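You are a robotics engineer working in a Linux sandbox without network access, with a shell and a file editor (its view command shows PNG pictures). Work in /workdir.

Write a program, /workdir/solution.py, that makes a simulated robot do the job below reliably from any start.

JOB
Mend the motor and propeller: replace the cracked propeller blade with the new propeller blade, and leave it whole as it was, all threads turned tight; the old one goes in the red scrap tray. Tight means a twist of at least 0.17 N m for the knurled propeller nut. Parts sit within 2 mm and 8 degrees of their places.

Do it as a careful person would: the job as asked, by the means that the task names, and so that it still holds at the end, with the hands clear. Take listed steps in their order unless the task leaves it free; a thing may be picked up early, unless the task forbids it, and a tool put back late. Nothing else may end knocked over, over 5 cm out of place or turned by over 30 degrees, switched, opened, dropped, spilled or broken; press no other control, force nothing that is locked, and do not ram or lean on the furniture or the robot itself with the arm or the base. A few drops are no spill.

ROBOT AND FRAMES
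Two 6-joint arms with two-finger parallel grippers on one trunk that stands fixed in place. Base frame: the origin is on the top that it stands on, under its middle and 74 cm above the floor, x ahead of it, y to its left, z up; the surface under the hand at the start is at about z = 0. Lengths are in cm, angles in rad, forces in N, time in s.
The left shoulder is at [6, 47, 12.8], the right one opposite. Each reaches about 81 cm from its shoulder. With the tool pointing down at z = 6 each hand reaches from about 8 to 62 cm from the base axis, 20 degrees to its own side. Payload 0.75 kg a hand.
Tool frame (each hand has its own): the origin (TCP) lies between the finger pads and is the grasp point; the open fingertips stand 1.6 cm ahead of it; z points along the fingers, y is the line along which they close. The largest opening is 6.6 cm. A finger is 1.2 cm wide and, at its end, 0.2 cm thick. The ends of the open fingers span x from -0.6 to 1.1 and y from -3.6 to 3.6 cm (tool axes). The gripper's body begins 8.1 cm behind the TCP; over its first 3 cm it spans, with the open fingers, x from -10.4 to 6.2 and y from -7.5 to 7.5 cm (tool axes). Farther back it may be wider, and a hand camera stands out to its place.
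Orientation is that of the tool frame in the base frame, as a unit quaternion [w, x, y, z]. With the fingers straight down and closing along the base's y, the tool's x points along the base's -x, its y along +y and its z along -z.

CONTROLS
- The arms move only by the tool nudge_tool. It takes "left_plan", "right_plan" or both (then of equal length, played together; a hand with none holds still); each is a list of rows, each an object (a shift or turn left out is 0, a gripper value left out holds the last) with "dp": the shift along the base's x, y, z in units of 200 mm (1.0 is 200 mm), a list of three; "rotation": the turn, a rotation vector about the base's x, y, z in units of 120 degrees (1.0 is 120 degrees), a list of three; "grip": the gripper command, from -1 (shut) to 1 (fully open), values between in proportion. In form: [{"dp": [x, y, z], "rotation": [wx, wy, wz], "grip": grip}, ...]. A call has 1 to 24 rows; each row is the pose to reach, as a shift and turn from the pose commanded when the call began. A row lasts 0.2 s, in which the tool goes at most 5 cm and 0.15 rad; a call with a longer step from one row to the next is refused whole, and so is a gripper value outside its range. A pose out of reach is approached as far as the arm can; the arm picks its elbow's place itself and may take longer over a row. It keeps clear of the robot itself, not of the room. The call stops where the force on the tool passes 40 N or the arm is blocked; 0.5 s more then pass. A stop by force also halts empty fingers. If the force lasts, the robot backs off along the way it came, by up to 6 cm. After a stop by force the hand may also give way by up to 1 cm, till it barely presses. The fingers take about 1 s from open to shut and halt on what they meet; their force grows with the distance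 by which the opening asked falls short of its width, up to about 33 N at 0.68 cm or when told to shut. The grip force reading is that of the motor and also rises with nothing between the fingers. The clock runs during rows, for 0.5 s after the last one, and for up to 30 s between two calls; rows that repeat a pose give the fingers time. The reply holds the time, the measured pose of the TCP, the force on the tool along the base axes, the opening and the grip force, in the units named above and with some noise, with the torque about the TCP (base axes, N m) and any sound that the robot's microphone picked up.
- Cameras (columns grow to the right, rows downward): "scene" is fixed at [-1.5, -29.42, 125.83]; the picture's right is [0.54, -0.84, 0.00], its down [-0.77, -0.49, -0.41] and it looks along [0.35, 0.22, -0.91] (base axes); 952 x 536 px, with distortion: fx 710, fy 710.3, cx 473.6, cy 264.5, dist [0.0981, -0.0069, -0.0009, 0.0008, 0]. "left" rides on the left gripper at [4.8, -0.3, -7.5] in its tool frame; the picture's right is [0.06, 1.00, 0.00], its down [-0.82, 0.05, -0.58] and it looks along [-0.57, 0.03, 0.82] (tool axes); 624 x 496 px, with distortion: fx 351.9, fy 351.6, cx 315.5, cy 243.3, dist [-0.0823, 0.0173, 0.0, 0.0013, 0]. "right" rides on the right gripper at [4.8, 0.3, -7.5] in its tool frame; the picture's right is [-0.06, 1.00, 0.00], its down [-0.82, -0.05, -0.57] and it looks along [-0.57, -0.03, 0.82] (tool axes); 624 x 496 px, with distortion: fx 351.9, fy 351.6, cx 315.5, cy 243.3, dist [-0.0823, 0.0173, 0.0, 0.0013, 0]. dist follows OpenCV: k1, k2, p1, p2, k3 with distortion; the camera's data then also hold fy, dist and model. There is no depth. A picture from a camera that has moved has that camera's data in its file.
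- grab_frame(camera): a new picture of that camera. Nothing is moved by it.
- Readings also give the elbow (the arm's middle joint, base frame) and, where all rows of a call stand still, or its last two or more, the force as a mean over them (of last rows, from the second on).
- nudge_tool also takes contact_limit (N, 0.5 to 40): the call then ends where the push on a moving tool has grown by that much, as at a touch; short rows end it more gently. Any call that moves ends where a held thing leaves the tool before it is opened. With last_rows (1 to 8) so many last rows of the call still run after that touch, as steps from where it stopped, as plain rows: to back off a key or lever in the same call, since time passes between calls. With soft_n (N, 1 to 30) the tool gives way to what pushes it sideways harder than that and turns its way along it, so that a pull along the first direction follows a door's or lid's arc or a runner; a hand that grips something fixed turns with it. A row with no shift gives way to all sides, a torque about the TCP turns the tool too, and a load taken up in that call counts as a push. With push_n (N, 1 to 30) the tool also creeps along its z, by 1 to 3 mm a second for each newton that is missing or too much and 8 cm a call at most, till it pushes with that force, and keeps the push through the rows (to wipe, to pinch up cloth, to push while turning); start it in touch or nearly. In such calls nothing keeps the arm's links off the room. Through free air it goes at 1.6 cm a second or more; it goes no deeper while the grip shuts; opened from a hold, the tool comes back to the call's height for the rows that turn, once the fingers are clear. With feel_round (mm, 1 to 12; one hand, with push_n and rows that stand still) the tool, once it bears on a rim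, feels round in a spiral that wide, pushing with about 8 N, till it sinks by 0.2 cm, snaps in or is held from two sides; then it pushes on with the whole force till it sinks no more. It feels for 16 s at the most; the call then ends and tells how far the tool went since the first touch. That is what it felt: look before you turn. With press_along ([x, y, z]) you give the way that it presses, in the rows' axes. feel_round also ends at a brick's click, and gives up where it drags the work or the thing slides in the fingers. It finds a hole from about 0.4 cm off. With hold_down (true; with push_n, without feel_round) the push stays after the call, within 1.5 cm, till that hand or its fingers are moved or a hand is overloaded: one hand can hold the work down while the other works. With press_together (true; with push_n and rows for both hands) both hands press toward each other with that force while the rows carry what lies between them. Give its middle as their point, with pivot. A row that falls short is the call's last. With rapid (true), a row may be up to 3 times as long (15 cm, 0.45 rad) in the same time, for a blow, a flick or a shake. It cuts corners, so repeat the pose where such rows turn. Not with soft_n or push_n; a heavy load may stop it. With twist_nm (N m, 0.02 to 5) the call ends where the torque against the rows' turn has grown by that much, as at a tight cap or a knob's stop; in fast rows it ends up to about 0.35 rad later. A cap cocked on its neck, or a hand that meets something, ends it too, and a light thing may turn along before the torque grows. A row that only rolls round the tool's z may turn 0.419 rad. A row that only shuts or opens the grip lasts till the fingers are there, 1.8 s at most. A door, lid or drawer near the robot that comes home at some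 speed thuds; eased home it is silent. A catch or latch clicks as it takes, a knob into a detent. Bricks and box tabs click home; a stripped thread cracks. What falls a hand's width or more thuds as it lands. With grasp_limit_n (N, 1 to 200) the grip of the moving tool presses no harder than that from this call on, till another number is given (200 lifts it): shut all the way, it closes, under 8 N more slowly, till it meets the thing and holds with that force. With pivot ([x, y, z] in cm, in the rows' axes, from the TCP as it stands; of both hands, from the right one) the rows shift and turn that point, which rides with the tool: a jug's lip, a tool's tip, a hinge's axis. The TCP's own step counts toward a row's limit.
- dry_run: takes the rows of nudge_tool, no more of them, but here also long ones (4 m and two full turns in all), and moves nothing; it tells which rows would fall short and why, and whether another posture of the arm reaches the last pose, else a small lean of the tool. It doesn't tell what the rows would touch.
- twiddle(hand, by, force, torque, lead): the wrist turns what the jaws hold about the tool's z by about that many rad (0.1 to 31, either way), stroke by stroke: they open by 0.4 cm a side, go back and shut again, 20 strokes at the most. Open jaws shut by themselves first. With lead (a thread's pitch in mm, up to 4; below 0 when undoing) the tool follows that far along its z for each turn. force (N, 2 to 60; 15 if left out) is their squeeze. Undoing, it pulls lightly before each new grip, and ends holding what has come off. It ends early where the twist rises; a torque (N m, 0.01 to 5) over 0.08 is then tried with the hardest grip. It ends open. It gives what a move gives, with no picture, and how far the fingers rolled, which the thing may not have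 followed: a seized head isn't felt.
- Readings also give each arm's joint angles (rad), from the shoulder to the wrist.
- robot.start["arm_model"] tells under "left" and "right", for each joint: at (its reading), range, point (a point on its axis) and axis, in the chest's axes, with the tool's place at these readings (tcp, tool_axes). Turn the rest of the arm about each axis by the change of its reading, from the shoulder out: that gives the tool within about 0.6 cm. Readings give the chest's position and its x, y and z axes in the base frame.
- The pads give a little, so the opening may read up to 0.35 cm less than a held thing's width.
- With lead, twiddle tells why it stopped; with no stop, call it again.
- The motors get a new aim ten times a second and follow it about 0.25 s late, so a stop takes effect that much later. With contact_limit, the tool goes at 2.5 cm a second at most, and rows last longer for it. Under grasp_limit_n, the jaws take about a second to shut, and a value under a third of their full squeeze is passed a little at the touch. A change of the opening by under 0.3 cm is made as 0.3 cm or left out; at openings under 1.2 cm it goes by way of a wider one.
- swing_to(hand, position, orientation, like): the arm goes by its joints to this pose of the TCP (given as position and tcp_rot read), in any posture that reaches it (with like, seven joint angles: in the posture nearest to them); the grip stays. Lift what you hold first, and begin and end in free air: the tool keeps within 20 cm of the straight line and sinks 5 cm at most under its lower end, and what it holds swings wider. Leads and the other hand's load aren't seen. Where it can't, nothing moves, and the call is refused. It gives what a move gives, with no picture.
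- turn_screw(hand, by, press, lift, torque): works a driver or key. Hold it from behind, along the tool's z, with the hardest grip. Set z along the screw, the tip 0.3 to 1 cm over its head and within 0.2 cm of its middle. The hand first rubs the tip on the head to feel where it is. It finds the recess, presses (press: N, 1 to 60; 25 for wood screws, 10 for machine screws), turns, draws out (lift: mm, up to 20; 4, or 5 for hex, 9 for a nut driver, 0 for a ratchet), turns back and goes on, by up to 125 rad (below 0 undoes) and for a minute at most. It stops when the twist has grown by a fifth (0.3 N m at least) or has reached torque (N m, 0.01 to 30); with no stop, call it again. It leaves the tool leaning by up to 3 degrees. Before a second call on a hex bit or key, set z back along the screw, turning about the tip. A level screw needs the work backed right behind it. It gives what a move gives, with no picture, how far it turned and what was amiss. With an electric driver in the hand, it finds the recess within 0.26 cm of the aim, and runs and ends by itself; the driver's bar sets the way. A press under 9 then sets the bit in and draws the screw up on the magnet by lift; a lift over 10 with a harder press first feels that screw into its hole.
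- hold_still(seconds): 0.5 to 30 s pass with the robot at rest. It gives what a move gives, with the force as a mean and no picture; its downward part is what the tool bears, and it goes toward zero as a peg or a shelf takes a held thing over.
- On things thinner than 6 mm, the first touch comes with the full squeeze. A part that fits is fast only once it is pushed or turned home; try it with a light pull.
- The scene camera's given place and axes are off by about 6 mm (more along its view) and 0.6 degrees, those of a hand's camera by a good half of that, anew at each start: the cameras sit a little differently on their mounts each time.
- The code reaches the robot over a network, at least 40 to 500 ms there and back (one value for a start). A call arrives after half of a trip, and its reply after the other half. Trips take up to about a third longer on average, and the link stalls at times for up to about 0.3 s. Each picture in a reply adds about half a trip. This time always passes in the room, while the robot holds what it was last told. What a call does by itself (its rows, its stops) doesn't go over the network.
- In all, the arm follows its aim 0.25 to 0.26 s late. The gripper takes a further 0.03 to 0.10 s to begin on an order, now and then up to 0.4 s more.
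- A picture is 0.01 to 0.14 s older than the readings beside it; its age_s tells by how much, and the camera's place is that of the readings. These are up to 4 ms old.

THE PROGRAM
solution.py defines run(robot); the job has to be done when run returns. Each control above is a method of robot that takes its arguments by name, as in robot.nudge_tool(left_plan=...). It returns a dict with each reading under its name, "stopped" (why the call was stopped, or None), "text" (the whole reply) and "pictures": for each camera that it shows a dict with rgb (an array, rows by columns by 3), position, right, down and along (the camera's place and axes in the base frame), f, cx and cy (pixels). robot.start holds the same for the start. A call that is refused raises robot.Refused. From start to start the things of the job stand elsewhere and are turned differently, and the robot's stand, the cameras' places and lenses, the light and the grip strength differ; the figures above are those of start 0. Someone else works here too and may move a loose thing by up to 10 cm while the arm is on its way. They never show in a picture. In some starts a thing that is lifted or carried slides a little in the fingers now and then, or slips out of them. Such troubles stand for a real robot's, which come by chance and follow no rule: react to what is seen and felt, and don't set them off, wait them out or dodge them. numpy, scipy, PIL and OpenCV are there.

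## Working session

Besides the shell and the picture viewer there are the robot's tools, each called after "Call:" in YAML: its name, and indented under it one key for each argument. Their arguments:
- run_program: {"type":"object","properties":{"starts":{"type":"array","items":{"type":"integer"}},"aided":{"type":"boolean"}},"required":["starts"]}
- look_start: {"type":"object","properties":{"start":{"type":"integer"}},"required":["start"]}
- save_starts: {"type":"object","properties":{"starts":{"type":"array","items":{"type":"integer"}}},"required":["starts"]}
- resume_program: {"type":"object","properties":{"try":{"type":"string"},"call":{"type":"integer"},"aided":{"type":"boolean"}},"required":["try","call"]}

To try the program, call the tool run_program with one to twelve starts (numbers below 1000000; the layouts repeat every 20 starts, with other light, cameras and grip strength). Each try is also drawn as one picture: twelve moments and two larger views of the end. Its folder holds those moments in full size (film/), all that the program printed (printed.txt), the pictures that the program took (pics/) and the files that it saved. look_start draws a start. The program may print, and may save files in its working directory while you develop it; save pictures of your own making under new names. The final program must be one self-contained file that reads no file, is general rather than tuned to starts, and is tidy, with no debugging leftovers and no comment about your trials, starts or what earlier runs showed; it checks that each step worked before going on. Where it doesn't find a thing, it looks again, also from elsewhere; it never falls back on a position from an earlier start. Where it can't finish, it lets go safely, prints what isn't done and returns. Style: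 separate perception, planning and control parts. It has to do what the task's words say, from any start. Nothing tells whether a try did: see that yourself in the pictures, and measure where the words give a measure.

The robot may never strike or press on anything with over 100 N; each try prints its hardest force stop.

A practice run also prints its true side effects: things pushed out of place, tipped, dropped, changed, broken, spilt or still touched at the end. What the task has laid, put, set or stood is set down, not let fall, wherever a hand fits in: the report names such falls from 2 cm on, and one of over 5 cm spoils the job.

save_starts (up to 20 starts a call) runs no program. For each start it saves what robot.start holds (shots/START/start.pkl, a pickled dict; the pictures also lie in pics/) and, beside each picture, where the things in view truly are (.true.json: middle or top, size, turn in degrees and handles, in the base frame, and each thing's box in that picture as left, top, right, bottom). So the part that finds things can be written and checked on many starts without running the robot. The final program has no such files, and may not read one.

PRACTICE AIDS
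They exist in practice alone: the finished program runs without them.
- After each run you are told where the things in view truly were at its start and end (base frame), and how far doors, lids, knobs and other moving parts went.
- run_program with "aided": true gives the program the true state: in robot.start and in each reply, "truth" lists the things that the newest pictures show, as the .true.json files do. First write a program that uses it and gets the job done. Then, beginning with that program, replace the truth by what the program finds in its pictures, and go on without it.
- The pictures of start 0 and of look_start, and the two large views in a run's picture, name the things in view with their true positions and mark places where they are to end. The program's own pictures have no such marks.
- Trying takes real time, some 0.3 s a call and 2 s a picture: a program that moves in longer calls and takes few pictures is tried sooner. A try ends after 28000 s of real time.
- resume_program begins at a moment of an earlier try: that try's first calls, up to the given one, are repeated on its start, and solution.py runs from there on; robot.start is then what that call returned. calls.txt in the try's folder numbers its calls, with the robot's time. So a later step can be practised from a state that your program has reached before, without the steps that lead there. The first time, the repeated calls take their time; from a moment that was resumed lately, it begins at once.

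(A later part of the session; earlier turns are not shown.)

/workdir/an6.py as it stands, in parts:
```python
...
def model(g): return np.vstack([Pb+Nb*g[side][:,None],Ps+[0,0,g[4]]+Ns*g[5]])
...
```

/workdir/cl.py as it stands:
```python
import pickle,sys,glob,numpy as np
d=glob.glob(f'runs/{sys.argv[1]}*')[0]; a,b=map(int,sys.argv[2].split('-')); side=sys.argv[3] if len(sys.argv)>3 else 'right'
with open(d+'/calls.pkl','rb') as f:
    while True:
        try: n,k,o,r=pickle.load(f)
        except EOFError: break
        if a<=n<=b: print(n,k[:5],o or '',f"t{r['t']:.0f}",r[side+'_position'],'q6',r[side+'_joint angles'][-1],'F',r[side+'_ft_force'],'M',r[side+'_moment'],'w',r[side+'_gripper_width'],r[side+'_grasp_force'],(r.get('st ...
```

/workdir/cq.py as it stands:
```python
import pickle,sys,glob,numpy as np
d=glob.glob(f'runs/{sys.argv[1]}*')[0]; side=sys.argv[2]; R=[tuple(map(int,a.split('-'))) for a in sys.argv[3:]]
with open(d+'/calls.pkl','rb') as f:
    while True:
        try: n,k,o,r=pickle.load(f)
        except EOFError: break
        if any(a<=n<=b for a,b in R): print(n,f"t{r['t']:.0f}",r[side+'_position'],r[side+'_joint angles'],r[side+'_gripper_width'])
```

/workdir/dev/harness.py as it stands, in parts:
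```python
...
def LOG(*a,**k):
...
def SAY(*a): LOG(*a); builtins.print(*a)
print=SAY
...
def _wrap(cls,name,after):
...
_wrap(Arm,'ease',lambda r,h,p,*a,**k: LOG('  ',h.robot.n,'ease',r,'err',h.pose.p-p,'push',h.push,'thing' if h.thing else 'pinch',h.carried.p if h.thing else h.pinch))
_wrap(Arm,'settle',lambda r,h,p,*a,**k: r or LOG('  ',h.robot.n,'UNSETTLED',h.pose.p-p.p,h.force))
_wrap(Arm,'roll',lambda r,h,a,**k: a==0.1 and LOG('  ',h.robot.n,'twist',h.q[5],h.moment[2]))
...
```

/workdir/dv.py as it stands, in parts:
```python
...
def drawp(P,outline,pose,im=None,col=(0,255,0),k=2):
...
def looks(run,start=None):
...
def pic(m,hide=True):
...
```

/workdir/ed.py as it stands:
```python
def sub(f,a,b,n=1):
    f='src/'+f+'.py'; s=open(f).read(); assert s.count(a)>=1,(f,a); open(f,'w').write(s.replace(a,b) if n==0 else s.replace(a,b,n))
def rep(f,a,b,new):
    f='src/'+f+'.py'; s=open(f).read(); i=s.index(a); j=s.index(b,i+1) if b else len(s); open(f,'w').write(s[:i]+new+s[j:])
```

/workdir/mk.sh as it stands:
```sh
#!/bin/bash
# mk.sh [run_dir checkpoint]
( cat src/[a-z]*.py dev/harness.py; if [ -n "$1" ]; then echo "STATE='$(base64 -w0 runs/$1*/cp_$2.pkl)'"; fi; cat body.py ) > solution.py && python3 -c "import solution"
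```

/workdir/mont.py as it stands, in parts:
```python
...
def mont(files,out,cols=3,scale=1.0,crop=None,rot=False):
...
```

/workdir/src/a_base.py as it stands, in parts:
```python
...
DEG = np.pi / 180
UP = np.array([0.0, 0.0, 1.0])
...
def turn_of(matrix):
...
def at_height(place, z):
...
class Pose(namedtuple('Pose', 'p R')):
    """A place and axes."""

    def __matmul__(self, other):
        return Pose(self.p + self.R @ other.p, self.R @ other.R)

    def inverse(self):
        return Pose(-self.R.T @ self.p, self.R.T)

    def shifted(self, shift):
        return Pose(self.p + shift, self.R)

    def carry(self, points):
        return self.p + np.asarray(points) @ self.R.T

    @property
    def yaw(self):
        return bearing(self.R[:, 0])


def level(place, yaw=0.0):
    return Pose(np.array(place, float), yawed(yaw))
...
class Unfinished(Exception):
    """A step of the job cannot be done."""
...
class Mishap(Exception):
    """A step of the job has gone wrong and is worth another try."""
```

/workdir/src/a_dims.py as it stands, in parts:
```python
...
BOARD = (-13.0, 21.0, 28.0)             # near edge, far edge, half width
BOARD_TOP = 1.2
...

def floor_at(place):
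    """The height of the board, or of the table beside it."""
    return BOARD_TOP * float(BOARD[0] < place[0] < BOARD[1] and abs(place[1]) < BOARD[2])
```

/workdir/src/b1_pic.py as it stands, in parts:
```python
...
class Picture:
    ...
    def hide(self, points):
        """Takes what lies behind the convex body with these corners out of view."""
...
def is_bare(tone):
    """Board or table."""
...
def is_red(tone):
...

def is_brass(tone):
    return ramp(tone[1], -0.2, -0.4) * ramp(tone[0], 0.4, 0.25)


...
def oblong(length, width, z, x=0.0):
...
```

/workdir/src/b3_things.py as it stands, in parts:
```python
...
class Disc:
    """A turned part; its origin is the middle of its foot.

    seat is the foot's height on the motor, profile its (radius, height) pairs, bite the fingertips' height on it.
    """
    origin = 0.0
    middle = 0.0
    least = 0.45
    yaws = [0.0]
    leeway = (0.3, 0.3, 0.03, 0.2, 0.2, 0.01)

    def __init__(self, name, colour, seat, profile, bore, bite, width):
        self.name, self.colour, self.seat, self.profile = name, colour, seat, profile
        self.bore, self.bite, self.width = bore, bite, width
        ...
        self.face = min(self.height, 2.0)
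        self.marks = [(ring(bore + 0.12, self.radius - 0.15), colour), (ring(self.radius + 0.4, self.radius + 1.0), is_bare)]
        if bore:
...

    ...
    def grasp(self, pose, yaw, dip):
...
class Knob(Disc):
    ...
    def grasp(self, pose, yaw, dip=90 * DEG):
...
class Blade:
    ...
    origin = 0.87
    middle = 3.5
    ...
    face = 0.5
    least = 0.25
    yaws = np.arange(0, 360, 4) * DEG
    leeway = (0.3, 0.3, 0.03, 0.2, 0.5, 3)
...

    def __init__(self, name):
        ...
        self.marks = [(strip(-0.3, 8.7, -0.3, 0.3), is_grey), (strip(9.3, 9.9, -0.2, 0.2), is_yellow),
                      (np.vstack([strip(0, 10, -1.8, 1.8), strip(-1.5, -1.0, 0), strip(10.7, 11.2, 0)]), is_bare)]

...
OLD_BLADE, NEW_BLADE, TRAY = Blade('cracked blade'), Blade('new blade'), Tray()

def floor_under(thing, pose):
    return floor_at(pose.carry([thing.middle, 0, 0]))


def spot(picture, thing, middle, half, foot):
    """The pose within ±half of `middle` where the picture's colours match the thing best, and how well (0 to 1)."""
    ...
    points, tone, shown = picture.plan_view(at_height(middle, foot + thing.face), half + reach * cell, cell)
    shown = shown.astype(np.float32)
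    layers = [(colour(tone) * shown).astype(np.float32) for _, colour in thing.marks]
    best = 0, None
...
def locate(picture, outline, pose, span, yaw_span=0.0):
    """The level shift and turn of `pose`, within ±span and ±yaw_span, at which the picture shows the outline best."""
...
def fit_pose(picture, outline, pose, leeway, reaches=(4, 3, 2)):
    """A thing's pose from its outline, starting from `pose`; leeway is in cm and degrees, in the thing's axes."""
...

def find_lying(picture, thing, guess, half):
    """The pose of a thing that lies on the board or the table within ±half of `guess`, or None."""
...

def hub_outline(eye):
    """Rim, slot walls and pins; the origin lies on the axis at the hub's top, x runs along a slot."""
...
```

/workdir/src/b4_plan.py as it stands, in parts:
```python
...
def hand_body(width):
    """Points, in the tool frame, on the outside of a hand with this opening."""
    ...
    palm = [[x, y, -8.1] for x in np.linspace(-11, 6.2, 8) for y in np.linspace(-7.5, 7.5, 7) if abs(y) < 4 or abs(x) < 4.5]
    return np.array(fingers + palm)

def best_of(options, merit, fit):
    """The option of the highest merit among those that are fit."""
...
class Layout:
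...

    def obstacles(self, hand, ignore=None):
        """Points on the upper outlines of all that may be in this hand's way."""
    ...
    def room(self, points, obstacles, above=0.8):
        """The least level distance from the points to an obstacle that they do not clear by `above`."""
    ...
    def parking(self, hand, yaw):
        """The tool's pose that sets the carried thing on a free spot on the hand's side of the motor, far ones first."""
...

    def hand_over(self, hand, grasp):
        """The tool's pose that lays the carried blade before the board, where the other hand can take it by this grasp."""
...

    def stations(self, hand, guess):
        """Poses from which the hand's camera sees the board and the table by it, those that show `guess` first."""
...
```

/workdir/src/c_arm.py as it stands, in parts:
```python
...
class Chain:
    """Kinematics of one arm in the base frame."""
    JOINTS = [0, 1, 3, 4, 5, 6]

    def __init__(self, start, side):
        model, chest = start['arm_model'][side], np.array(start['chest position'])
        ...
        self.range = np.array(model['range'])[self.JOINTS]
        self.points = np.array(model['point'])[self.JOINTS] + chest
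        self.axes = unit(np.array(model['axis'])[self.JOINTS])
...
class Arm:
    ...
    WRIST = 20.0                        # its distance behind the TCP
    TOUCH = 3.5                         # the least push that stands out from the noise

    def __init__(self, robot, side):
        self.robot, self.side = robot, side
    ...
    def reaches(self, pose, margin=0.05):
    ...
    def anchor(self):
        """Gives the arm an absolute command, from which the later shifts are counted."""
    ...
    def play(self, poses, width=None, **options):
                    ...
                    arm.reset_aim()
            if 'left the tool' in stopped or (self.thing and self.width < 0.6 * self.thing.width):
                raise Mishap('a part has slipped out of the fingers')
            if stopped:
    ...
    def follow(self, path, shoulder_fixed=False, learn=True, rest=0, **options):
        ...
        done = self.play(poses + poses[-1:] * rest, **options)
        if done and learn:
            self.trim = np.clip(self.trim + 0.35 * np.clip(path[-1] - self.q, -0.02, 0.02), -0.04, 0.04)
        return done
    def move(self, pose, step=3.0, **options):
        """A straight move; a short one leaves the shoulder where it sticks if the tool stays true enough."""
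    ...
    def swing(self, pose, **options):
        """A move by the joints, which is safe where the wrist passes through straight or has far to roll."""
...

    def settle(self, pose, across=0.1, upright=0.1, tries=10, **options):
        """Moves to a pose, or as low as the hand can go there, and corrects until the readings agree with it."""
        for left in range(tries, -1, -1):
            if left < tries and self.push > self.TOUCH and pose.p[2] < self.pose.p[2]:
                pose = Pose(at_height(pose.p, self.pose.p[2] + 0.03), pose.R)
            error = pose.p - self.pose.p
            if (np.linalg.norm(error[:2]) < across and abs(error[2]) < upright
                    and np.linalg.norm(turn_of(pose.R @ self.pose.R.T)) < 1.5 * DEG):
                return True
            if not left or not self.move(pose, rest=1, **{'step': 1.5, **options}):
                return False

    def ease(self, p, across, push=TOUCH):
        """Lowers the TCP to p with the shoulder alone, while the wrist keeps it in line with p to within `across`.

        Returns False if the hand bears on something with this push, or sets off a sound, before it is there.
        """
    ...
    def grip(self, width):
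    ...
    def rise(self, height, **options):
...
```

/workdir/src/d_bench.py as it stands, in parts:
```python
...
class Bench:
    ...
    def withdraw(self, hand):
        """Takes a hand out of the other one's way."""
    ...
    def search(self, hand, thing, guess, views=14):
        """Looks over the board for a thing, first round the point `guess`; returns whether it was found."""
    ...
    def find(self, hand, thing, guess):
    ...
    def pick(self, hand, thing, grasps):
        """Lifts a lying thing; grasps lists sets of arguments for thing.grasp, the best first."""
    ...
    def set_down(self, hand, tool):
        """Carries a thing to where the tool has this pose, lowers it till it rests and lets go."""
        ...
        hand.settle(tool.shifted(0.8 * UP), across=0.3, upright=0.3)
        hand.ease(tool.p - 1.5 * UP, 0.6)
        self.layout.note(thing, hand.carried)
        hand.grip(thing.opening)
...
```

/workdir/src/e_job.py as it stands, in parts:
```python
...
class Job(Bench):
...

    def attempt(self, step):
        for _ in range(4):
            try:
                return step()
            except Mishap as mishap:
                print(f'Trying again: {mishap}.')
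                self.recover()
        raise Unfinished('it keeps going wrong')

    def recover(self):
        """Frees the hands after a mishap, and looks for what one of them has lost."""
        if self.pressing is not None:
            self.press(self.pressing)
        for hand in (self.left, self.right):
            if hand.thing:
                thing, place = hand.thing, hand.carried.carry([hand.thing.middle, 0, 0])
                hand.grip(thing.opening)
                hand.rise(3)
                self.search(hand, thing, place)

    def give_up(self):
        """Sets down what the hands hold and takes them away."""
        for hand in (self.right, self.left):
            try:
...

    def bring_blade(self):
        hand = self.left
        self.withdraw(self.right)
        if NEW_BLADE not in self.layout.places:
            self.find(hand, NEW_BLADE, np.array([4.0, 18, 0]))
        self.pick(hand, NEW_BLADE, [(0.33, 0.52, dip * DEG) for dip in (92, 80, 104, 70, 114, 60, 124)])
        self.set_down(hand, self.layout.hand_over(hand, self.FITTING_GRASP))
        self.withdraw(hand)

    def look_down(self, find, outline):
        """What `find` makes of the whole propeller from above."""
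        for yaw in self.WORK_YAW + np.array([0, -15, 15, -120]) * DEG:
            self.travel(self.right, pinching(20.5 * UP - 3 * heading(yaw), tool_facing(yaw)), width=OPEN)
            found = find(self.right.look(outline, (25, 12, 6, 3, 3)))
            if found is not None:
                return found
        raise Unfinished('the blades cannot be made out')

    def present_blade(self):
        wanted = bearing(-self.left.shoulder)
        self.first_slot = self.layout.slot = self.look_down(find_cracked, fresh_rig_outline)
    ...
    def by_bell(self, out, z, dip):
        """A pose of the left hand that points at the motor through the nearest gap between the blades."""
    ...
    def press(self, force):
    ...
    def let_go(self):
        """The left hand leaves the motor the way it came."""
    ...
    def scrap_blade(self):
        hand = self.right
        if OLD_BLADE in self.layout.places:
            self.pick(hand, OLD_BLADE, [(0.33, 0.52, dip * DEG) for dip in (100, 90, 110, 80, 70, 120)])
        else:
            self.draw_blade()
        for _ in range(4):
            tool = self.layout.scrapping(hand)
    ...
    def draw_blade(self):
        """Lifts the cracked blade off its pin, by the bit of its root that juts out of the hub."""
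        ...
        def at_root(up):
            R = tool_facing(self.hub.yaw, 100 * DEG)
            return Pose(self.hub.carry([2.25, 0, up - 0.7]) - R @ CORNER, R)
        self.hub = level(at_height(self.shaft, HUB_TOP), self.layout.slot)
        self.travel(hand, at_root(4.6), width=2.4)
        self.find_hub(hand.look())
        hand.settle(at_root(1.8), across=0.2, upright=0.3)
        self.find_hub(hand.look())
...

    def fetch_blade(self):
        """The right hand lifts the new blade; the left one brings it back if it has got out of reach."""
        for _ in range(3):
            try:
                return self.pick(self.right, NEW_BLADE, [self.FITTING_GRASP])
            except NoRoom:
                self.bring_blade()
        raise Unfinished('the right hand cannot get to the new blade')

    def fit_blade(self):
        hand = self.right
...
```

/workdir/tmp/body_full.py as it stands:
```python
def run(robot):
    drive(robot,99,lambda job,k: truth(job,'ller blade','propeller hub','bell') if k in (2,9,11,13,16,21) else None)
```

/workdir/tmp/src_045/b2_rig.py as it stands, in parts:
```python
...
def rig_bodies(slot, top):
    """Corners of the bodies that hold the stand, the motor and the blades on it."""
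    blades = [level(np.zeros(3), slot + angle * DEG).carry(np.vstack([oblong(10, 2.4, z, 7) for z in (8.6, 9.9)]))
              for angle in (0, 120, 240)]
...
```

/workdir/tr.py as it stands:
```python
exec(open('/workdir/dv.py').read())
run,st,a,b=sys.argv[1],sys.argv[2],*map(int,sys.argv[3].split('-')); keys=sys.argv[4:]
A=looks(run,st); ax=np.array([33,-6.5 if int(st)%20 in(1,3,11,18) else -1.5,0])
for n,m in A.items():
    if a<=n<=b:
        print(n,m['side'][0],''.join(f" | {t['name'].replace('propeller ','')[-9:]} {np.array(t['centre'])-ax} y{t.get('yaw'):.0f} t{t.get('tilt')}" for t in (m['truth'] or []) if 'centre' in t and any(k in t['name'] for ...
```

```bash
cd /workdir && cp tmp/body_full.py body.py; python3 cl.py 046_start0 246-263 right | awk '{print $1,$(NF-1)}' | tr '\n' ';' | cut -c1-400; echo;  python3 cl.py 046_start5 243-267 right | grep -o 'w [0-9.]*' | tr '\n' ' '; echo; python3 cl.py 046_start6 261-285 right | grep -o 'w [0-9.]*' | tr '\n' ' '; echo; cat v.py; python3 tr.py 046 0 245-263 "cracked" | cut -c1-200
```

```text
246 2.38;247 1.29;248 1.29;250 1.27;251 1.27;252 1.27;254 1.27;255 1.27;256 1.27;258 1.26;259 1.26;260 1.24;261 1.24;263 thing;

w 2.39 w 1.25 w 1.25 w 1.25 w 1.25 w 1.25 w 1.25 w 1.25 w 1.25 w 1.25 w 1.25 w 1.25 w 1.25 w 1.25 w 1.25 w 1.25 w 1.25 w 1.25 w 1.25 w 2.81 
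w 2.38 w 1.29 w 1.29 w 1.28 w 1.28 w 1.26 w 1.16 w 1.16 w 1.16 w 1.16 w 1.16 w 1.16 w 1.16 w 1.16 w 1.16 w 1.16 w 1.16 w 1.16 w 1.16 w 2.82 
exec(open('/workdir/dv.py').read())
import argparse
a=argparse.ArgumentParser();a.add_argument('run');a.add_argument('n',nargs='+');a.add_argument('-c',type=int,default=3);a.add_argument('-s',type=float,default=.7);a.add_argument('--crop');a.add_argument('-t',type=int)
a=a.parse_args()
ns=range(*map(int,a.n[0].split('-'))) if '-' in a.n[0] else list(map(int,a.n))
view(a.run,ns,a.t,a.c,a.s,[int(x) for x in a.crop.split(',')] if a.crop else None)
249 r  | ked blade [ 2.9 -5.2  9.3] y-60 t2
253 r  | ked blade [ 2.8 -5.2  9.8] y-61 t2
257 r  | ked blade [ 2.9 -5.5 10.6] y-62 t3
262 r 
```

```bash
cd /workdir && cat dv.py | head -60; ls runs/046_start0/pics | sed -n 28,38p; ls runs/046_start6/pics | sed -n 28,38p
```

```text
import sys,glob,pickle,json,os
os.chdir('/workdir')
for _f in sorted(glob.glob('src/[a-z]*.py')): exec(compile(open(_f).read(),_f,'exec'))
from mont import mont
from plot import plot
np.set_printoptions(suppress=True,linewidth=220,precision=2)
def draw(pic,edges,cam=None,im=None,col=(0,255,0),k=1):
    im=cv2.resize(pic.rgb[...,::-1].astype(np.uint8),None,fx=k,fy=k,interpolation=cv2.INTER_CUBIC) if im is None else im
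    eye,ax=cam or pic.camera
    for e in edges:
        for u in pic.pixels((e[0]-eye)@ax):
            if np.all(np.abs(u)<5000): cv2.circle(im,tuple(np.round(((u+0.5)*k-0.5)*16).astype(int)),12,col,-1,cv2.LINE_AA,4)
    return im
def old(path,side):
    pic,rep,mnt,dp,dR=pickle.load(open(path,'rb')); P=Picture(pic); g=given_mount(side)
    Rr=P.R@g[1].T; pr=P.p-Rr@g[0]; Rt=dR@Rr
    P.R=Rt@mnt[0]; P.p=pr+dp+Rt@mnt[1]-[33,-1.5,0]; return P
def free(P,outline=None,reaches=(25,12,6,3,3),s=(0.5,0.03)):
    p0,R0=P.p.copy(),P.R.copy()
    cam=lambda x:(p0+s[0]*x[:3],turn(s[1]*x[3:])@R0)
    x,C,a=fit_outline(P,outline or rig_outline,cam,6,reaches); P.p,P.R=cam(x); return x,C,a
def load(path):
    d=pickle.load(open(path,'rb')); P=object.__new__(Picture); P.__dict__.update(d); P.rgb=P.rgb.astype(np.float32); P.__dict__.setdefault('clear',np.ones(P.rgb.shape[:2],bool))
    if 'p' in d: P.camera=Pose(d['p'],d['R']); fingers(P)
    return P
def sheet(paths,cols=3,scale=1.0,crop=None,out='tmp/m.png'):
    ims=[]
    for f in paths:
        im=load(f).rgb[...,::-1].astype(np.uint8)
        if crop: im=im[crop[1]:crop[3],crop[0]:crop[2]]
        im=cv2.resize(np.ascontiguousarray(im),None,fx=scale,fy=scale,interpolation=cv2.INTER_CUBIC if scale>1 else cv2.INTER_AREA)
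        cv2.putText(im,os.path.basename(f)[:-4],(4,14),cv2.FONT_HERSHEY_SIMPLEX,0.5,(0,255,0),1); ims.append(im)
    mont(ims,out,cols)
def planimg(P,mid,half,k=100,gamma=0.7,grid=0.5):
    pts,_,_=P.plan_view(np.array(mid,float),half,1/k); im=P.colours(P.project(pts))[::-1,:,::-1]; im=np.ascontiguousarray((255*(im/255)**gamma).astype(np.uint8))
    n=im.shape[0]
    for g in np.arange(-20,20,grid):
        for h in np.arange(-20,20,grid):
            x=(g-mid[0]+half)*k;y=n-1-(h-mid[1]+half)*k
            if 0<=x<n and 0<=y<n: cv2.circle(im,(int(round(x)),int(round(y))),2 if g%1==0 and h%1==0 else 1,(0,0,255) if g==0 or h==0 else (0,255,0),-1)
    return im
def L(run,name): return load(glob.glob(f'runs/{run}*/{name}.pkl')[0])
def drawp(P,outline,pose,im=None,col=(0,255,0),k=2):
    cam=pose.inverse()@P.camera; return draw(P,outline(cam.p),cam,im,col,k)
def cropat(P,im,pt,h,k=2):
    u=((P.project(np.array(pt,float))+.5)*k).astype(int); im=np.pad(im,((h,h),(h,h),(0,0))); u=np.clip(u,0,np.array(im.shape[1::-1])-2*h); return np.ascontiguousarray(im[u[1]:u[1]+2*h,u[0]:u[0]+2*h])
def ypr(R): return Rotation.from_matrix(R).as_euler('ZYX',degrees=True)
def fingers(P):
    T=Pose(*P.tool)
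    for s in (1,-1):
        pts=np.vstack([FINGER,FINGER[1:3]+[0,0.2,0],[[-1.6,1.3,-2.9],[1.6,4.5,-2.5],[-1.5,6,-3]]])
        P.hide(T.p+(pts*[1,s,1]+[0,s*P.width/2,0])@T.R.T)
def looks(run,start=None):
    d=glob.glob(f'runs/{run}_start{"*" if start is None else start}')[0]; out={}
    with open(d+'/looks.pkl','rb') as f:
        while True:
            try: m=pickle.load(f)
            except EOFError: break
            m['dir']=d; out[m['n']]=m
    files=sorted([f for f in glob.glob(d+'/pics/*.png') if not os.path.basename(f).startswith('000')],key=lambda f:int(os.path.basename(f).split('_')[0]))
048_right.png
063_right.json
063_right.png
067_left.json
067_left.png
069_left.json
069_left.png
072_left.json
072_left.png
075_left.json
075_left.png
052_right.png
071_right.json
071_right.png
075_left.json
075_left.png
077_left.json
077_left.png
080_left.json
080_left.png
083_left.json
083_left.png
```

```bash
cd /workdir && python3 v.py 046 244 257 262 -t 0 -s 0.66 && cp tmp/m.png tmp/m0.png && python3 - <<'E'
exec(open('/workdir/dv.py').read())
print([n for n in looks('046',6) if 250<n<290], [n for n in looks('046',5) if 235<n<270])
E
```

```text
[253, 255, 264, 268, 272, 277, 279] [237, 240, 246, 250, 253, 258, 260]
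```

View /workdir/tmp/m0.png

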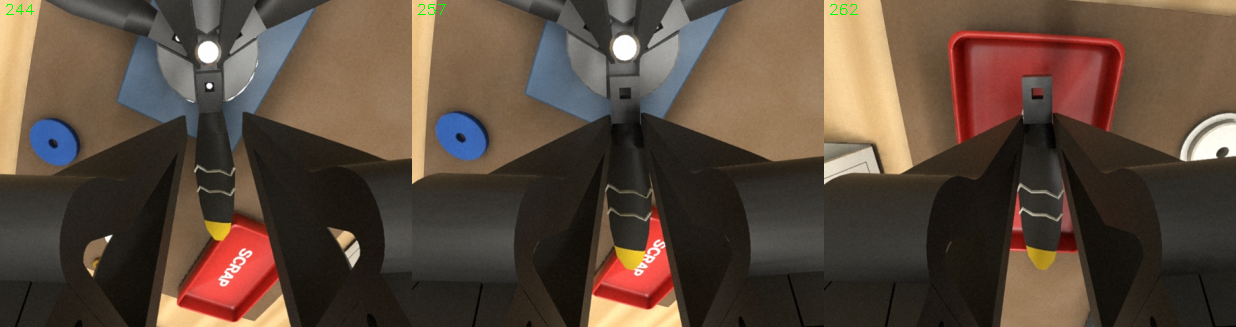

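```bash
cd /workdir && python3 cq.py 046_start4 left 8-42 | cut -c1-200;  python3 cq.py 046_start0 left 23-35 | cut -c1-200; python3 - <<'E'
exec(open('/workdir/dv.py').read())
for s in (0,1,4):
    L=looks('046',s)
    for n in L:
        if n<45 and L[n]['side']=='left': print(s,n,L[n]['tool'][0],L[n]['jump'],L[n]['agreeing'])
E
```

```text
8 t7 [27.79, 8.48, 28.66] [1.058, 0.36, 0.0, 0.878, -0.002, 1.916, 1.056] 6.6
9 t9 [31.03, 12.73, 20.28] [0.965, 0.206, 0.0, 1.388, -0.052, 1.525, 0.962] 6.6
11 t16 [41.1, 20.0, 6.42] [0.689, 0.38, 0.0, 1.604, -0.082, 1.152, -0.894] 2.79
12 t17 [41.16, 20.08, 6.08] [0.686, 0.382, 0.0, 1.616, -0.082, 1.133, -0.895] 2.79
14 t20 [41.4, 20.13, 4.01] [0.682, 0.424, 0.0, 1.623, -0.084, 1.096, -0.869] 2.79
15 t20 [41.42, 20.05, 4.02] [0.682, 0.424, 0.0, 1.623, -0.082, 1.094, -0.867] 2.79
17 t23 [41.59, 20.06, 3.32] [0.681, 0.424, 0.0, 1.649, -0.084, 1.042, -0.867] 2.79
18 t24 [41.66, 20.2, 3.31] [0.677, 0.424, 0.0, 1.649, -0.086, 1.042, -0.869] 2.79
19 t25 [41.63, 20.23, 3.07] [0.677, 0.429, 0.0, 1.649, -0.086, 1.044, -0.869] 2.79
20 t26 [41.59, 20.28, 2.95] [0.677, 0.433, 0.0, 1.649, -0.086, 1.044, -0.869] 2.79
21 t27 [41.51, 20.34, 2.7] [0.677, 0.438, 0.0, 1.649, -0.086, 1.045, -0.869] 2.81
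22 t28 [41.51, 20.34, 2.7] [0.677, 0.438, 0.0, 1.649, -0.086, 1.045, -0.869] 2.82
23 t29 [41.43, 20.37, 2.72] [0.675, 0.438, 0.0, 1.649, -0.08, 1.052, -0.876] 2.79
24 t30 [41.52, 20.32, 2.92] [0.677, 0.438, 0.0, 1.641, -0.082, 1.061, -0.874] 2.79
25 t31 [41.59, 20.24, 3.01] [0.679, 0.438, 0.0, 1.637, -0.086, 1.063, -0.871] 1.03
26 t32 [41.45, 20.26, 5.39] [0.681, 0.401, 0.0, 1.609, -0.087, 1.131, -0.871] 1.03
27 t33 [41.46, 20.2, 12.18] [0.682, 0.33, 0.0, 1.482, -0.082, 1.335, -0.878] 1.03
28 t36 [16.11, 9.52, 12.84] [1.339, 0.141, 0.0, 1.73, -0.063, 1.271, -0.225] 1.03
29 t37 [15.97, 9.56, 6.52] [1.339, 0.225, 0.0, 1.84, -0.063, 1.086, -0.223] 1.03
31 t38 [15.84, 9.56, 5.72] [1.34, 0.239, 0.0, 1.85, -0.059, 1.068, -0.22] 1.03
32 t40 [15.74, 9.82, 5.8] [1.339, 0.241, 0.0, 1.845, -0.054, 1.089, -0.22] 1.03
33 t41 [15.64, 10.0, 6.12] [1.342, 0.241, 0.0, 1.834, -0.054, 1.117, -0.218] 1.03
34 t42 [15.57, 10.3, 6.36] [1.344, 0.241, 0.0, 1.826, -0.058, 1.147, -0.213] 1.03
35 t43 [15.57, 10.68, 6.71] [1.34, 0.241, 0.0, 1.815, -0.056, 1.183, -0.222] 1.03
36 t45 [15.49, 10.89, 6.36] [1.342, 0.239, 0.0, 1.827, -0.058, 1.173, -0.206] 1.03
37 t46 [15.54, 10.87, 6.41] [1.34, 0.239, 0.0, 1.827, -0.056, 1.173, -0.211] 1.03
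38 t48 [15.56, 10.85, 6.5] [1.339, 0.239, 0.0, 1.824, -0.052, 1.178, -0.216] 1.03
39 t49 [15.47, 10.88, 6.43] [1.342, 0.239, 0.0, 1.827, -0.054, 1.175, -0.211] 1.03
40 t51 [15.48, 10.83, 6.68] [1.342, 0.239, 0.0, 1.817, -0.058, 1.189, -0.209] 1.03
41 t52 [15.41, 10.87, 6.66] [1.344, 0.239, 0.0, 1.819, -0.056, 1.189, -0.208] 2.83
42 t53 [15.87, 11.48, 14.23] [1.332, 0.183, 0.0, 1.635, -0.058, 1.503, -0.216] 2.83
23 t24 [41.28, 20.66, 3.32] [0.63, 0.421, 0.0, 1.653, 0.03, 1.066, -0.922] 1.03
24 t25 [41.16, 20.56, 5.7] [0.632, 0.384, 0.0, 1.627, 0.028, 1.126, -0.92] 1.03
25 t26 [41.04, 20.5, 12.73] [0.635, 0.3, 0.0, 1.504, 0.028, 1.326, -0.92] 1.03
26 t28 [14.8, 9.27, 13.26] [1.312, 0.133, 0.0, 1.726, 0.059, 1.279, -0.246] 1.03
27 t29 [14.74, 9.37, 4.81] [1.316, 0.251, 0.0, 1.868, 0.059, 1.035, -0.246] 1.03
29 t31 [14.69, 9.64, 2.72] [1.319, 0.284, 0.0, 1.899, 0.054, 0.976, -0.253] 1.03
30 t32 [14.71, 9.72, 2.37] [1.321, 0.293, 0.0, 1.901, 0.047, 0.972, -0.253] 1.03
31 t32 [14.7, 9.76, 2.23] [1.321, 0.295, 0.0, 1.901, 0.047, 0.972, -0.253] 1.03
32 t34 [14.68, 9.77, 2.19] [1.321, 0.297, 0.0, 1.901, 0.047, 0.972, -0.253] 1.03
33 t34 [14.68, 9.81, 2.1] [1.321, 0.298, 0.0, 1.901, 0.047, 0.972, -0.253] 1.03
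34 t35 [14.13, 9.92, 1.9] [1.33, 0.305, 0.0, 1.901, 0.058, 0.981, -0.253] 2.77
35 t36 [14.16, 10.15, 4.58] [1.33, 0.251, 0.0, 1.876, 0.052, 1.063, -0.255] 2.83
0 3 [ 1.13 13.03 25.83] [-0.43 -1.12 -0.25] [1.   0.27 0.95]
0 10 [-1.65 14.98 20.71] [-0.02  0.06 -0.01] [1.   0.08]
0 13 [ 8.58 21.82  6.13] [ 0.03 -0.01  0.02] [0. 0.]
0 15 [ 8.45 22.2   4.26] [ 0.01 -0.01  0.02] [0. 0.]
0 28 [-17.39  11.04   4.68] [ 0.12 -0.15  0.11] [0.35 0.  ]
1 3 [ 1.81 14.31 26.2 ] [-0.07 -0.05  0.1 ] [0.98 0.36 0.92]
1 10 [-1.63 15.11 20.51] [-0.02  0.09  0.01] [1.   0.11]
1 13 [ 8.6  21.98  6.18] [ 0.09  0.05 -0.05] [0. 0.]
1 15 [ 8.76 21.87  4.11] [ 0.1   0.1  -0.04] [0. 0.]
1 29 [-16.58  11.13   7.55] [ 0.35 -0.09  0.03] [0.88 0.  ]
4 3 [-4.91 10.94 29.02] [0.55 0.71 0.38] [0.99 0.39 0.9 ]
4 10 [-1.66 14.98 20.43] [ 0.05 -0.   -0.14] [0.99 0.03]
4 13 [ 8.73 21.98  6.21] [ 0.07 -0.    0.  ] [0. 0.]
4 16 [ 8.99 21.95  4.16] [ 0.05 -0.01 -0.  ] [0. 0.]
4 30 [-16.37  12.4    6.65] [ 0.19  0.11 -0.02] [0.69 0.  ]
```

```bash
cd /workdir && sed -n 60,80p dv.py; cat > an20.py <<'E'
exec(open('/workdir/dv.py').read())
import sys
def fl(picture,thing,guess,half):
    floor=floor_under(thing,guess); score,pose=spot(picture,thing,guess.p,half,floor)
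    if pose is not None and floor_under(thing,pose)!=floor: score,pose=spot(picture,thing,pose.p,3,floor_under(thing,pose))
    if score<0.15: return score,None,None
    pose=locate(picture,thing.outline,pose,0.4,3*DEG); pose,ag=fit_pose(picture,thing.outline,pose,thing.leeway)
    return score,pose,ag
for run,s,ns in (('046',0,[10,13,15,268,274,286,292]),('046',1,[10,13,15]),('046',4,[10,13,16]),('046',5,[10,13,15,283,289,293,296,302,312,329]),('046',6,[10,13,15,300,302,331,334,336,345,351,360,372])):
    L=looks(run,s)
    for n in ns:
        P=pic(L[n]); 
        for c in rig_bodies(-1.06 if n>50 else np.pi,13.1 if n>50 else 15.85): P.hide(c)
        mid=P.camera.p+P.camera.R[:,2]*(1.2-P.camera.p[2])/P.camera.R[2,2]
        sc,pose,ag=fl(P,NEW_BLADE,level(mid),20)
        print(s,n,round(sc,2),pose and (pose.p,round(pose.yaw/DEG)),ag)
E
python3 an20.py
```

```text
    files=sorted([f for f in glob.glob(d+'/pics/*.png') if not os.path.basename(f).startswith('000')],key=lambda f:int(os.path.basename(f).split('_')[0]))
    for i,m in enumerate(out.values()): m['file']=files[m['k']-1] if 'k' in m else files[i+len(files)-len(out)]
    return out
def pic(m,hide=True):
    P=object.__new__(Picture); P.__dict__.update(m); P.camera=Pose(*m['camera'])
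    P.rgb=cv2.imread(m['file'])[...,::-1].astype(np.float32); P.clear=np.ones(P.rgb.shape[:2],bool)
    if hide:
        for c in finger_bodies(m['width']): P.hide(Pose(*m['tool']).carry(c))
    return P
def view(run,ns,start=None,cols=3,scale=0.7,crop=None,fn=None):
    A=looks(run,start); ims=[]
    for n in (ns if not isinstance(ns,range) else [n for n in A if n in ns]):
        P=pic(A[n]); im=P.rgb[...,::-1].astype(np.uint8) if fn is None else fn(P)
        if crop: im=im[crop[1]:crop[3],crop[0]:crop[2]]
        im=cv2.resize(np.ascontiguousarray(im),None,fx=scale,fy=scale,interpolation=cv2.INTER_CUBIC if scale>1 else cv2.INTER_AREA)
        cv2.putText(im,str(n),(4,14),cv2.FONT_HERSHEY_SIMPLEX,0.5,(0,255,0),1); ims.append(im)
    mont(ims,'tmp/m.png',cols)
0 10 0.94 (array([ 8.56, 22.65,  2.08]), -91) [0.84 0.89 0.04 1.  ]
0 13 0.89 (array([ 8.55, 22.75,  2.07]), -90) [0.82 0.28 0.72 0.74]
0 15 0.83 (array([ 8.51, 22.8 ,  2.07]), -90) [0.71 0.39 0.58 0.61]
0 268 0.3 (array([ 27.04, -18.84,   0.87]), 23) [0.36 0.06 0.04 0.23]
0 274 0.38 (array([ 26.8 , -18.72,   0.87]), 5) [0.49 0.   0.06 0.1 ]
0 286 0.33 (array([ 27.08, -19.76,   0.87]), 9) [0.16 0.11 0.04 0.26]
0 292 0.3 (array([ 44.9 , -17.95,   0.87]), 161) [0.31 0.44 0.04 0.19]
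1 10 0.96 (array([ 8.54, 22.62,  2.08]), -91) [0.87 0.94 0.04 1.  ]
1 13 0.94 (array([ 8.82, 22.4 ,  2.06]), -90) [0.98 1.   0.22 0.77]
1 15 0.79 (array([ 8.84, 22.46,  2.07]), -90) [0.93 0.94 0.22 0.74]
4 10 0.6 (array([ 8.62, 22.66,  2.07]), -91) [0.93 0.94 0.02 0.68]
4 13 0.89 (array([ 9.06, 22.54,  2.06]), -90) [1.   1.   0.36 0.65]
4 16 0.85 (array([ 9.06, 22.84,  2.09]), -90) [0.84 0.17 0.54 0.71]
5 10 0.83 (array([ 8.55, 22.65,  2.08]), -91) [0.87 1.   0.04 0.77]
5 13 0.92 (array([ 8.47, 22.88,  2.07]), -90) [0.76 0.28 0.56 0.68]
5 15 0.88 (array([ 8.44, 23.02,  2.09]), -90) [0.62 0.44 0.56 0.45]
5 283 0.86 (array([-17.55,  10.12,   0.87]), -90) [1.   1.   0.71 0.23]
5 289 0.0 None None
5 293 0 None None
5 296 0.99 (array([-17.36,  10.22,   0.88]), -91) [0.93 1.   0.08 0.77]
5 302 0.9 (array([-17.67,  10.19,   0.85]), -90) [0.92 1.   0.68 0.55]
5 312 0.69 (array([-17.82,  10.19,   0.88]), -91) [0.96 1.   0.67 0.92]
5 329 0.72 (array([ 0.3 , -7.19,  2.07]), -180) [0.45 0.25 0.68 0.69]
6 10 0.97 (array([ 8.55, 22.67,  2.08]), -91) [0.87 0.94 0.02 1.  ]
6 13 0.87 (array([ 8.73, 23.08,  2.07]), -90) [0.56 0.56 0.72 0.68]
6 15 0.78 (array([ 8.74, 23.11,  2.07]), -90) [0.4  0.5  0.66 0.45]
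6 300 0.93 (array([-17.09,  10.89,   0.88]), -89) [0.6  0.67 0.3  0.74]
6 302 0.92 (array([-17.  ,  10.78,   0.89]), -89) [0.53 0.83 0.18 0.71]
6 331 0.0 None None
6 334 0 None None
6 336 0.95 (array([-17.48,   9.61,   0.86]), -89) [0.98 1.   0.38 0.03]
6 345 0.9 (array([-17.92,   9.94,   0.87]), -88) [0.   0.   0.66 0.81]
6 351 0.52 (array([ -5.43, -20.28,   2.08]), -170) [0.   0.   0.06 0.58]
6 360 0.01 None None
6 372 0.0 None None
```

```bash
cd /workdir && cat > an21.py <<'E'
exec(open('/workdir/dv.py').read())
ims=[]
for run,s,n,p,y in (('046',5,329,[0.3,-7.19,2.07],-180),('046',6,351,[-5.43,-20.28,2.08],-170),('046',0,274,[26.8,-18.72,.87],5)):
    P=pic(looks(run,s)[n]); 
    for c in rig_bodies(-1.06,13.1): P.hide(c)
    P.rgb[~P.clear]=P.rgb[~P.clear]*0.7+[0,0,60]
    ims.append(cv2.resize(drawp(P,NEW_BLADE.outline,level(p,y*DEG),k=1),None,fx=.7,fy=.7))
mont(ims,'tmp/m.png',3)
E
python3 an21.py
```

```text
(no output)
```

View /workdir/tmp/m.png

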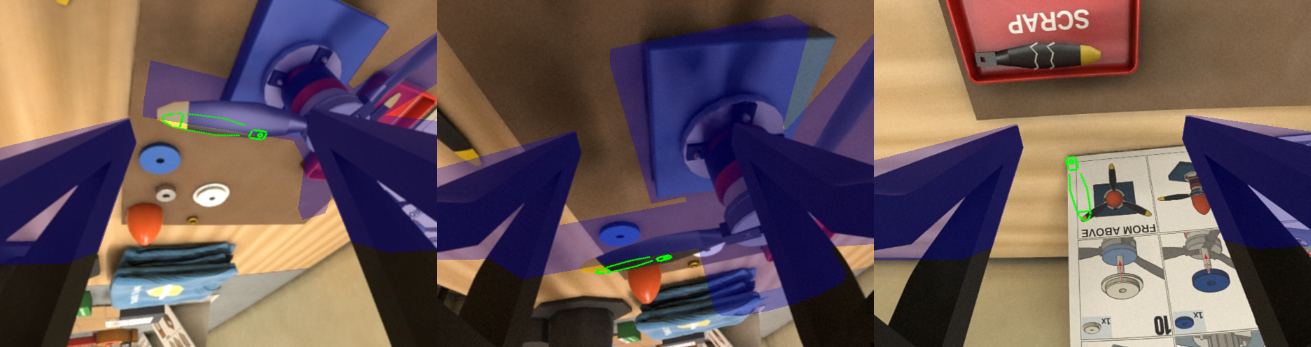

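```bash
cd /workdir && cp -r src tmp/src_046 && python3 - <<'E'
from ed import *
# --- arm
sub('c_arm',"""        self.points = np.array(model['point'])""","""        self.range[0] = np.clip(self.range[0], -self.SWIVEL, self.SWIVEL)
        self.points = np.array(model['point'])""")
sub('c_arm',"""    JOINTS = [0, 1, 3, 4, 5, 6]
""","""    JOINTS = [0, 1, 3, 4, 5, 6]
    SWIVEL = 1.35                       # the first joint's angle at which the elbow comes too near the trunk
""")
rep('c_arm',"    def settle(","    def ease(",'''    def settle(self, pose, across=0.1, upright=0.1, tries=10, **options):
        """Moves to a pose, or as low as the hand can go there, and corrects until the readings agree with it."""
        goal = pose
        for left in range(tries, -1, -1):
            if self.force[2] > self.BEARING and 0 < self.pose.p[2] - pose.p[2] < 0.5:
                goal = Pose(at_height(pose.p, self.pose.p[2] + 0.03), pose.R)
            error = goal.p - self.pose.p
            if (np.linalg.norm(error[:2]) < across and abs(error[2]) < upright
                    and np.linalg.norm(turn_of(goal.R @ self.pose.R.T)) < 1.5 * DEG):
                return
            if not left or not self.move(goal, rest=1, **{'step': 1.5, **options}):
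                break
        if np.linalg.norm(pose.p - self.pose.p) > 0.7:
            raise Mishap(f'the {self.side} hand does not get to its place')

''')
sub('c_arm',"""    TOUCH = 3.5                         # the least push that stands out from the noise
""","""    TOUCH = 3.5                         # the least push that stands out from the noise
    BEARING = 9.0                       # an upward force that friction alone does not account for
""")
sub('c_arm',"""        if done and learn:
""","""        if done and np.abs(path[-1] - self.q)[:3].max() > 0.08 and np.linalg.norm(self.force) < 15:
            self.anchor()
        elif done and learn:
""")
sub('c_arm',"""            if 'left the tool' in stopped or (self.thing and self.width < 0.6 * self.thing.width):
""","""            if self.thing and not self.carries:
""")
sub('c_arm',"""    @property
    def carried(self):""","""    @property
    def carries(self):
        return self.thing is not None and self.width > 0.6 * self.thing.width

    @property
    def carried(self):""")
sub('dev/../../dev/harness'[10:] if 0 else 'c_arm',"XXXX","XXXX") if 0 else None
# --- perception
sub('b2_rig',"np.vstack([oblong(10, 2.4, z, 7) for z in (8.6, 9.9)])","np.vstack([oblong(11, 3.8, z, 7) for z in (8.0, 10.2)])")
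sub('b1_pic',"def is_brass(tone):",'''def is_floor(tone):
    """Board, table or tray."""
    return np.maximum(is_bare(tone), is_red(tone))


def is_brass(tone):''')
sub('b3_things',"self.radius + 1.0), is_bare)]","self.radius + 1.0), is_floor)]")
sub('b3_things',"strip(10.7, 11.2, 0)]), is_bare)]","strip(10.7, 11.2, 0)]), is_floor)]")
sub('b3_things',"    least = 0.25\n","    least = 0.4\n")
sub('b3_things','''def floor_under(thing, pose):
    return floor_at(pose.carry([thing.middle, 0, 0]))


''','')
sub('b3_things',"    shown = shown.astype(np.float32)\n","    shown = (shown & (points[..., 0] < BOARD[1] + 2.5)).astype(np.float32)\n")
rep('b3_things',"def find_lying(","def hub_outline",'''def find_lying(picture, thing, guess, half, floor_under):
    """The pose of a lying thing within ±half of `guess`, or None; floor_under(thing, pose) is the height it lies at."""
    floor = floor_under(thing, guess)
    score, pose = spot(picture, thing, guess.p, half, floor)
    if pose is not None and floor_under(thing, pose) != floor:
        score, pose = spot(picture, thing, pose.p, 3, floor_under(thing, pose))
    if score < thing.least:
        return None
    pose = locate(picture, thing.outline, pose, 0.4, 3 * DEG * (len(thing.yaws) > 1))
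    pose = fit_pose(picture, thing.outline, pose, thing.leeway)[0]
    return level(pose.p, pose.yaw)


''')
sub('a_dims','''

def floor_at(place):
    """The height of the board, or of the table beside it."""
    return BOARD_TOP * float(BOARD[0] < place[0] < BOARD[1] and abs(place[1]) < BOARD[2])
''','')
# --- planning
sub('b4_plan',"    return np.array(fingers + palm)","    camera = [[x, y, -6.3] for x in (3.0, 5.0, 7.0) for y in (-2.2, 0, 2.2)]\n    return np.array(fingers + palm + camera)")
sub('b4_plan','''    def obstacles(self''','''    def in_tray(self, points):
        return TRAY in self.places and np.all(
            np.abs(self.places[TRAY].inverse().carry(points)[..., :2]) < [TRAY.LENGTH / 2, TRAY.WIDTH / 2])

    def floor_under(self, thing, pose):
        """The height of what the thing lies on: tray, board or table."""
        place = pose.carry([thing.middle, 0, 0])
        if thing is not TRAY and self.in_tray(place):
            return BOARD_TOP + TRAY.FLOOR
        return BOARD_TOP * float(BOARD[0] < place[0] < BOARD[1] and abs(place[1]) < BOARD[2])

    def obstacles(self''')
rep('b4_plan',"    def hand_over(","    def stations",'''    def laying(self, hand, poses, taker, grasp):
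        """The tool's pose that lays the carried blade at one of these poses, from where `taker` can lift it by this grasp."""
        obstacles, body = self.obstacles(hand), hand_body(NEW_BLADE.opening)
        tools = lambda pose: (pose @ hand.held.inverse(), NEW_BLADE.grasp(pose, *grasp))

        def merit(index):
            points = np.vstack([tool.carry(body) for tool in tools(poses[index])] + [poses[index].carry(NEW_BLADE.body)])
            return min(self.room(points, obstacles), 2.5) - 0.001 * index
        best = best_of(range(len(poses)), merit,
                       lambda index: all(arm.reaches(tool, 0.07) for arm, tool in zip((hand, taker), tools(poses[index]))))
        return tools(poses[best])[0]

    def hand_over(self, hand, grasp):
        """Lays the blade on the board's near left, where both hands reach it."""
        poses = [level([BOARD[0] + x, y, BOARD_TOP + NEW_BLADE.origin], yaw * DEG)
                 for yaw in (90, 75) for x in np.arange(2, 7) for y in np.arange(7, 15)]
        return self.laying(hand, poses, hand.other, grasp)

    def store(self, hand, grasp):
        """Lays the blade on the table before the board's right half, well away from the propeller."""
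        poses = [level([BOARD[0] - x, -y, NEW_BLADE.origin], -90 * DEG) for x in (4, 5) for y in np.arange(13, 26)]
        return self.laying(hand, poses, hand, grasp)

''')
# --- bench
sub('d_bench',"find_lying(picture, thing, guess, half)","find_lying(picture, thing, guess, half, self.layout.floor_under)")
sub('d_bench',"""        hand.ease(tool.p - 1.5 * UP, 0.6)
""","""        if hand.ease(tool.p - 1.5 * UP, 0.6) or hand.pose.p[2] > tool.p[2] + 1.2:
            raise Mishap(f'the {thing.name} finds no footing')
""")
# --- job
rep('e_job',"    def recover(","    def give_up",'''    def recover(self):
        """Frees the hands after a mishap, and looks for what one of them has lost."""
        if self.pressing is not None:
            self.press(self.pressing)
        for hand in (self.left, self.right):
            if hand.carries:
                self.set_down(hand, self.layout.parking(hand, hand.carried.yaw))
            elif hand.thing:
                thing, place = hand.thing, hand.carried.carry([hand.thing.middle, 0, 0])
                hand.grip(thing.opening)
                hand.rise(3)
                self.search(hand, thing, place)

''')
sub('e_job',"""            except Mishap as mishap:
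                print(f'Trying again: {mishap}.')
                self.recover()
""","""            except Mishap as mishap:
                print(f'Trying again: {mishap}.')
                self.attempt(self.recover, tries - 1)
""")
sub('e_job',"""    def attempt(self, step):
        for _ in range(4):""","""    def attempt(self, step, tries=4):
        for _ in range(tries):""")
rep('e_job',"    def bring_blade(","    def look_down",'''    def bring_blade(self):
        """The new blade goes from the left hand to the right one, which lays it ready on its own side."""
        left, right, dips = self.left, self.right, (92, 84, 100, 76, 108, 68, 116, 60, 124)
        if NEW_BLADE not in self.layout.places:
            self.withdraw(right)
            self.find(left, NEW_BLADE, np.array([4.0, 18, 0]))
        for _ in range(3):
            if self.layout.places[NEW_BLADE].p[1] < 15:
                try:
                    self.withdraw(left)
                    self.pick(right, NEW_BLADE, [(0.33, 0.52, dip * DEG) for dip in dips[:3]])
                    return self.set_down(right, self.layout.store(right, self.FITTING_GRASP))
                except NoRoom:
                    pass
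            self.withdraw(right)
            self.pick(left, NEW_BLADE, [(0.33, 0.52, dip * DEG) for dip in dips])
            self.set_down(left, self.layout.hand_over(left, (0.33, 0.52, dips[0] * DEG)))
        raise Unfinished('the right hand cannot get to the new blade')

''')
sub('e_job',"""        hand = self.left
        self.withdraw(self.right)
        hand.swing(self.by_bell(10, 20, 80))""","""        hand = self.left
        if self.pressing is not None:
            self.let_go()
        self.withdraw(self.right)
        hand.swing(self.by_bell(10, 20, 80))""")
sub('e_job',"""        if OLD_BLADE in self.layout.places:
            self.pick(hand, OLD_BLADE, [(0.33, 0.52, dip * DEG) for dip in (100, 90, 110, 80, 70, 120)])
        else:
            self.draw_blade()
""","""        if OLD_BLADE not in self.layout.places:
            self.draw_blade()
        elif self.layout.in_tray(self.layout.places[OLD_BLADE].carry(OLD_BLADE.body)):
            return
        else:
            self.pick(hand, OLD_BLADE, [(0.33, 0.52, dip * DEG) for dip in (100, 90, 110, 80, 70, 120)])
""")
sub('e_job',"[2.25, 0, up - 0.7]","[2.22, 0, up - 1.0]")
sub('e_job',"at_root(4.6)","at_root(4.9)")
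sub('e_job',"at_root(1.8)","at_root(2.1)")
rep('e_job',"    def fetch_blade(","    def fit_blade",'''    def fetch_blade(self):
        """The right hand lifts the new blade, which is laid ready again if it has been moved to an awkward place."""
        try:
            self.pick(self.right, NEW_BLADE, [self.FITTING_GRASP])
        except NoRoom:
            self.bring_blade()
            self.pick(self.right, NEW_BLADE, [self.FITTING_GRASP])

''')
s=open('dev/harness.py').read()
s=s.replace("_wrap(Arm,'settle',lambda r,h,p,*a,**k: r or LOG(","_wrap(Arm,'anchor',lambda r,h: h.robot.n>6 and SAY('  ',h.robot.n,'ANCHOR',h.side))\n_wrap(Arm,'settle',lambda r,h,p,*a,**k: np.linalg.norm(h.pose.p-p.p)<0.3 or LOG(")
open('dev/harness.py','w').write(s)
E
./mk.sh; grep -n "floor_at\|settle(.*:\|if .*settle" src/*.py
```

```text
src/c_arm.py:205:    def settle(self, pose, across=0.1, upright=0.1, tries=10, **options):
```

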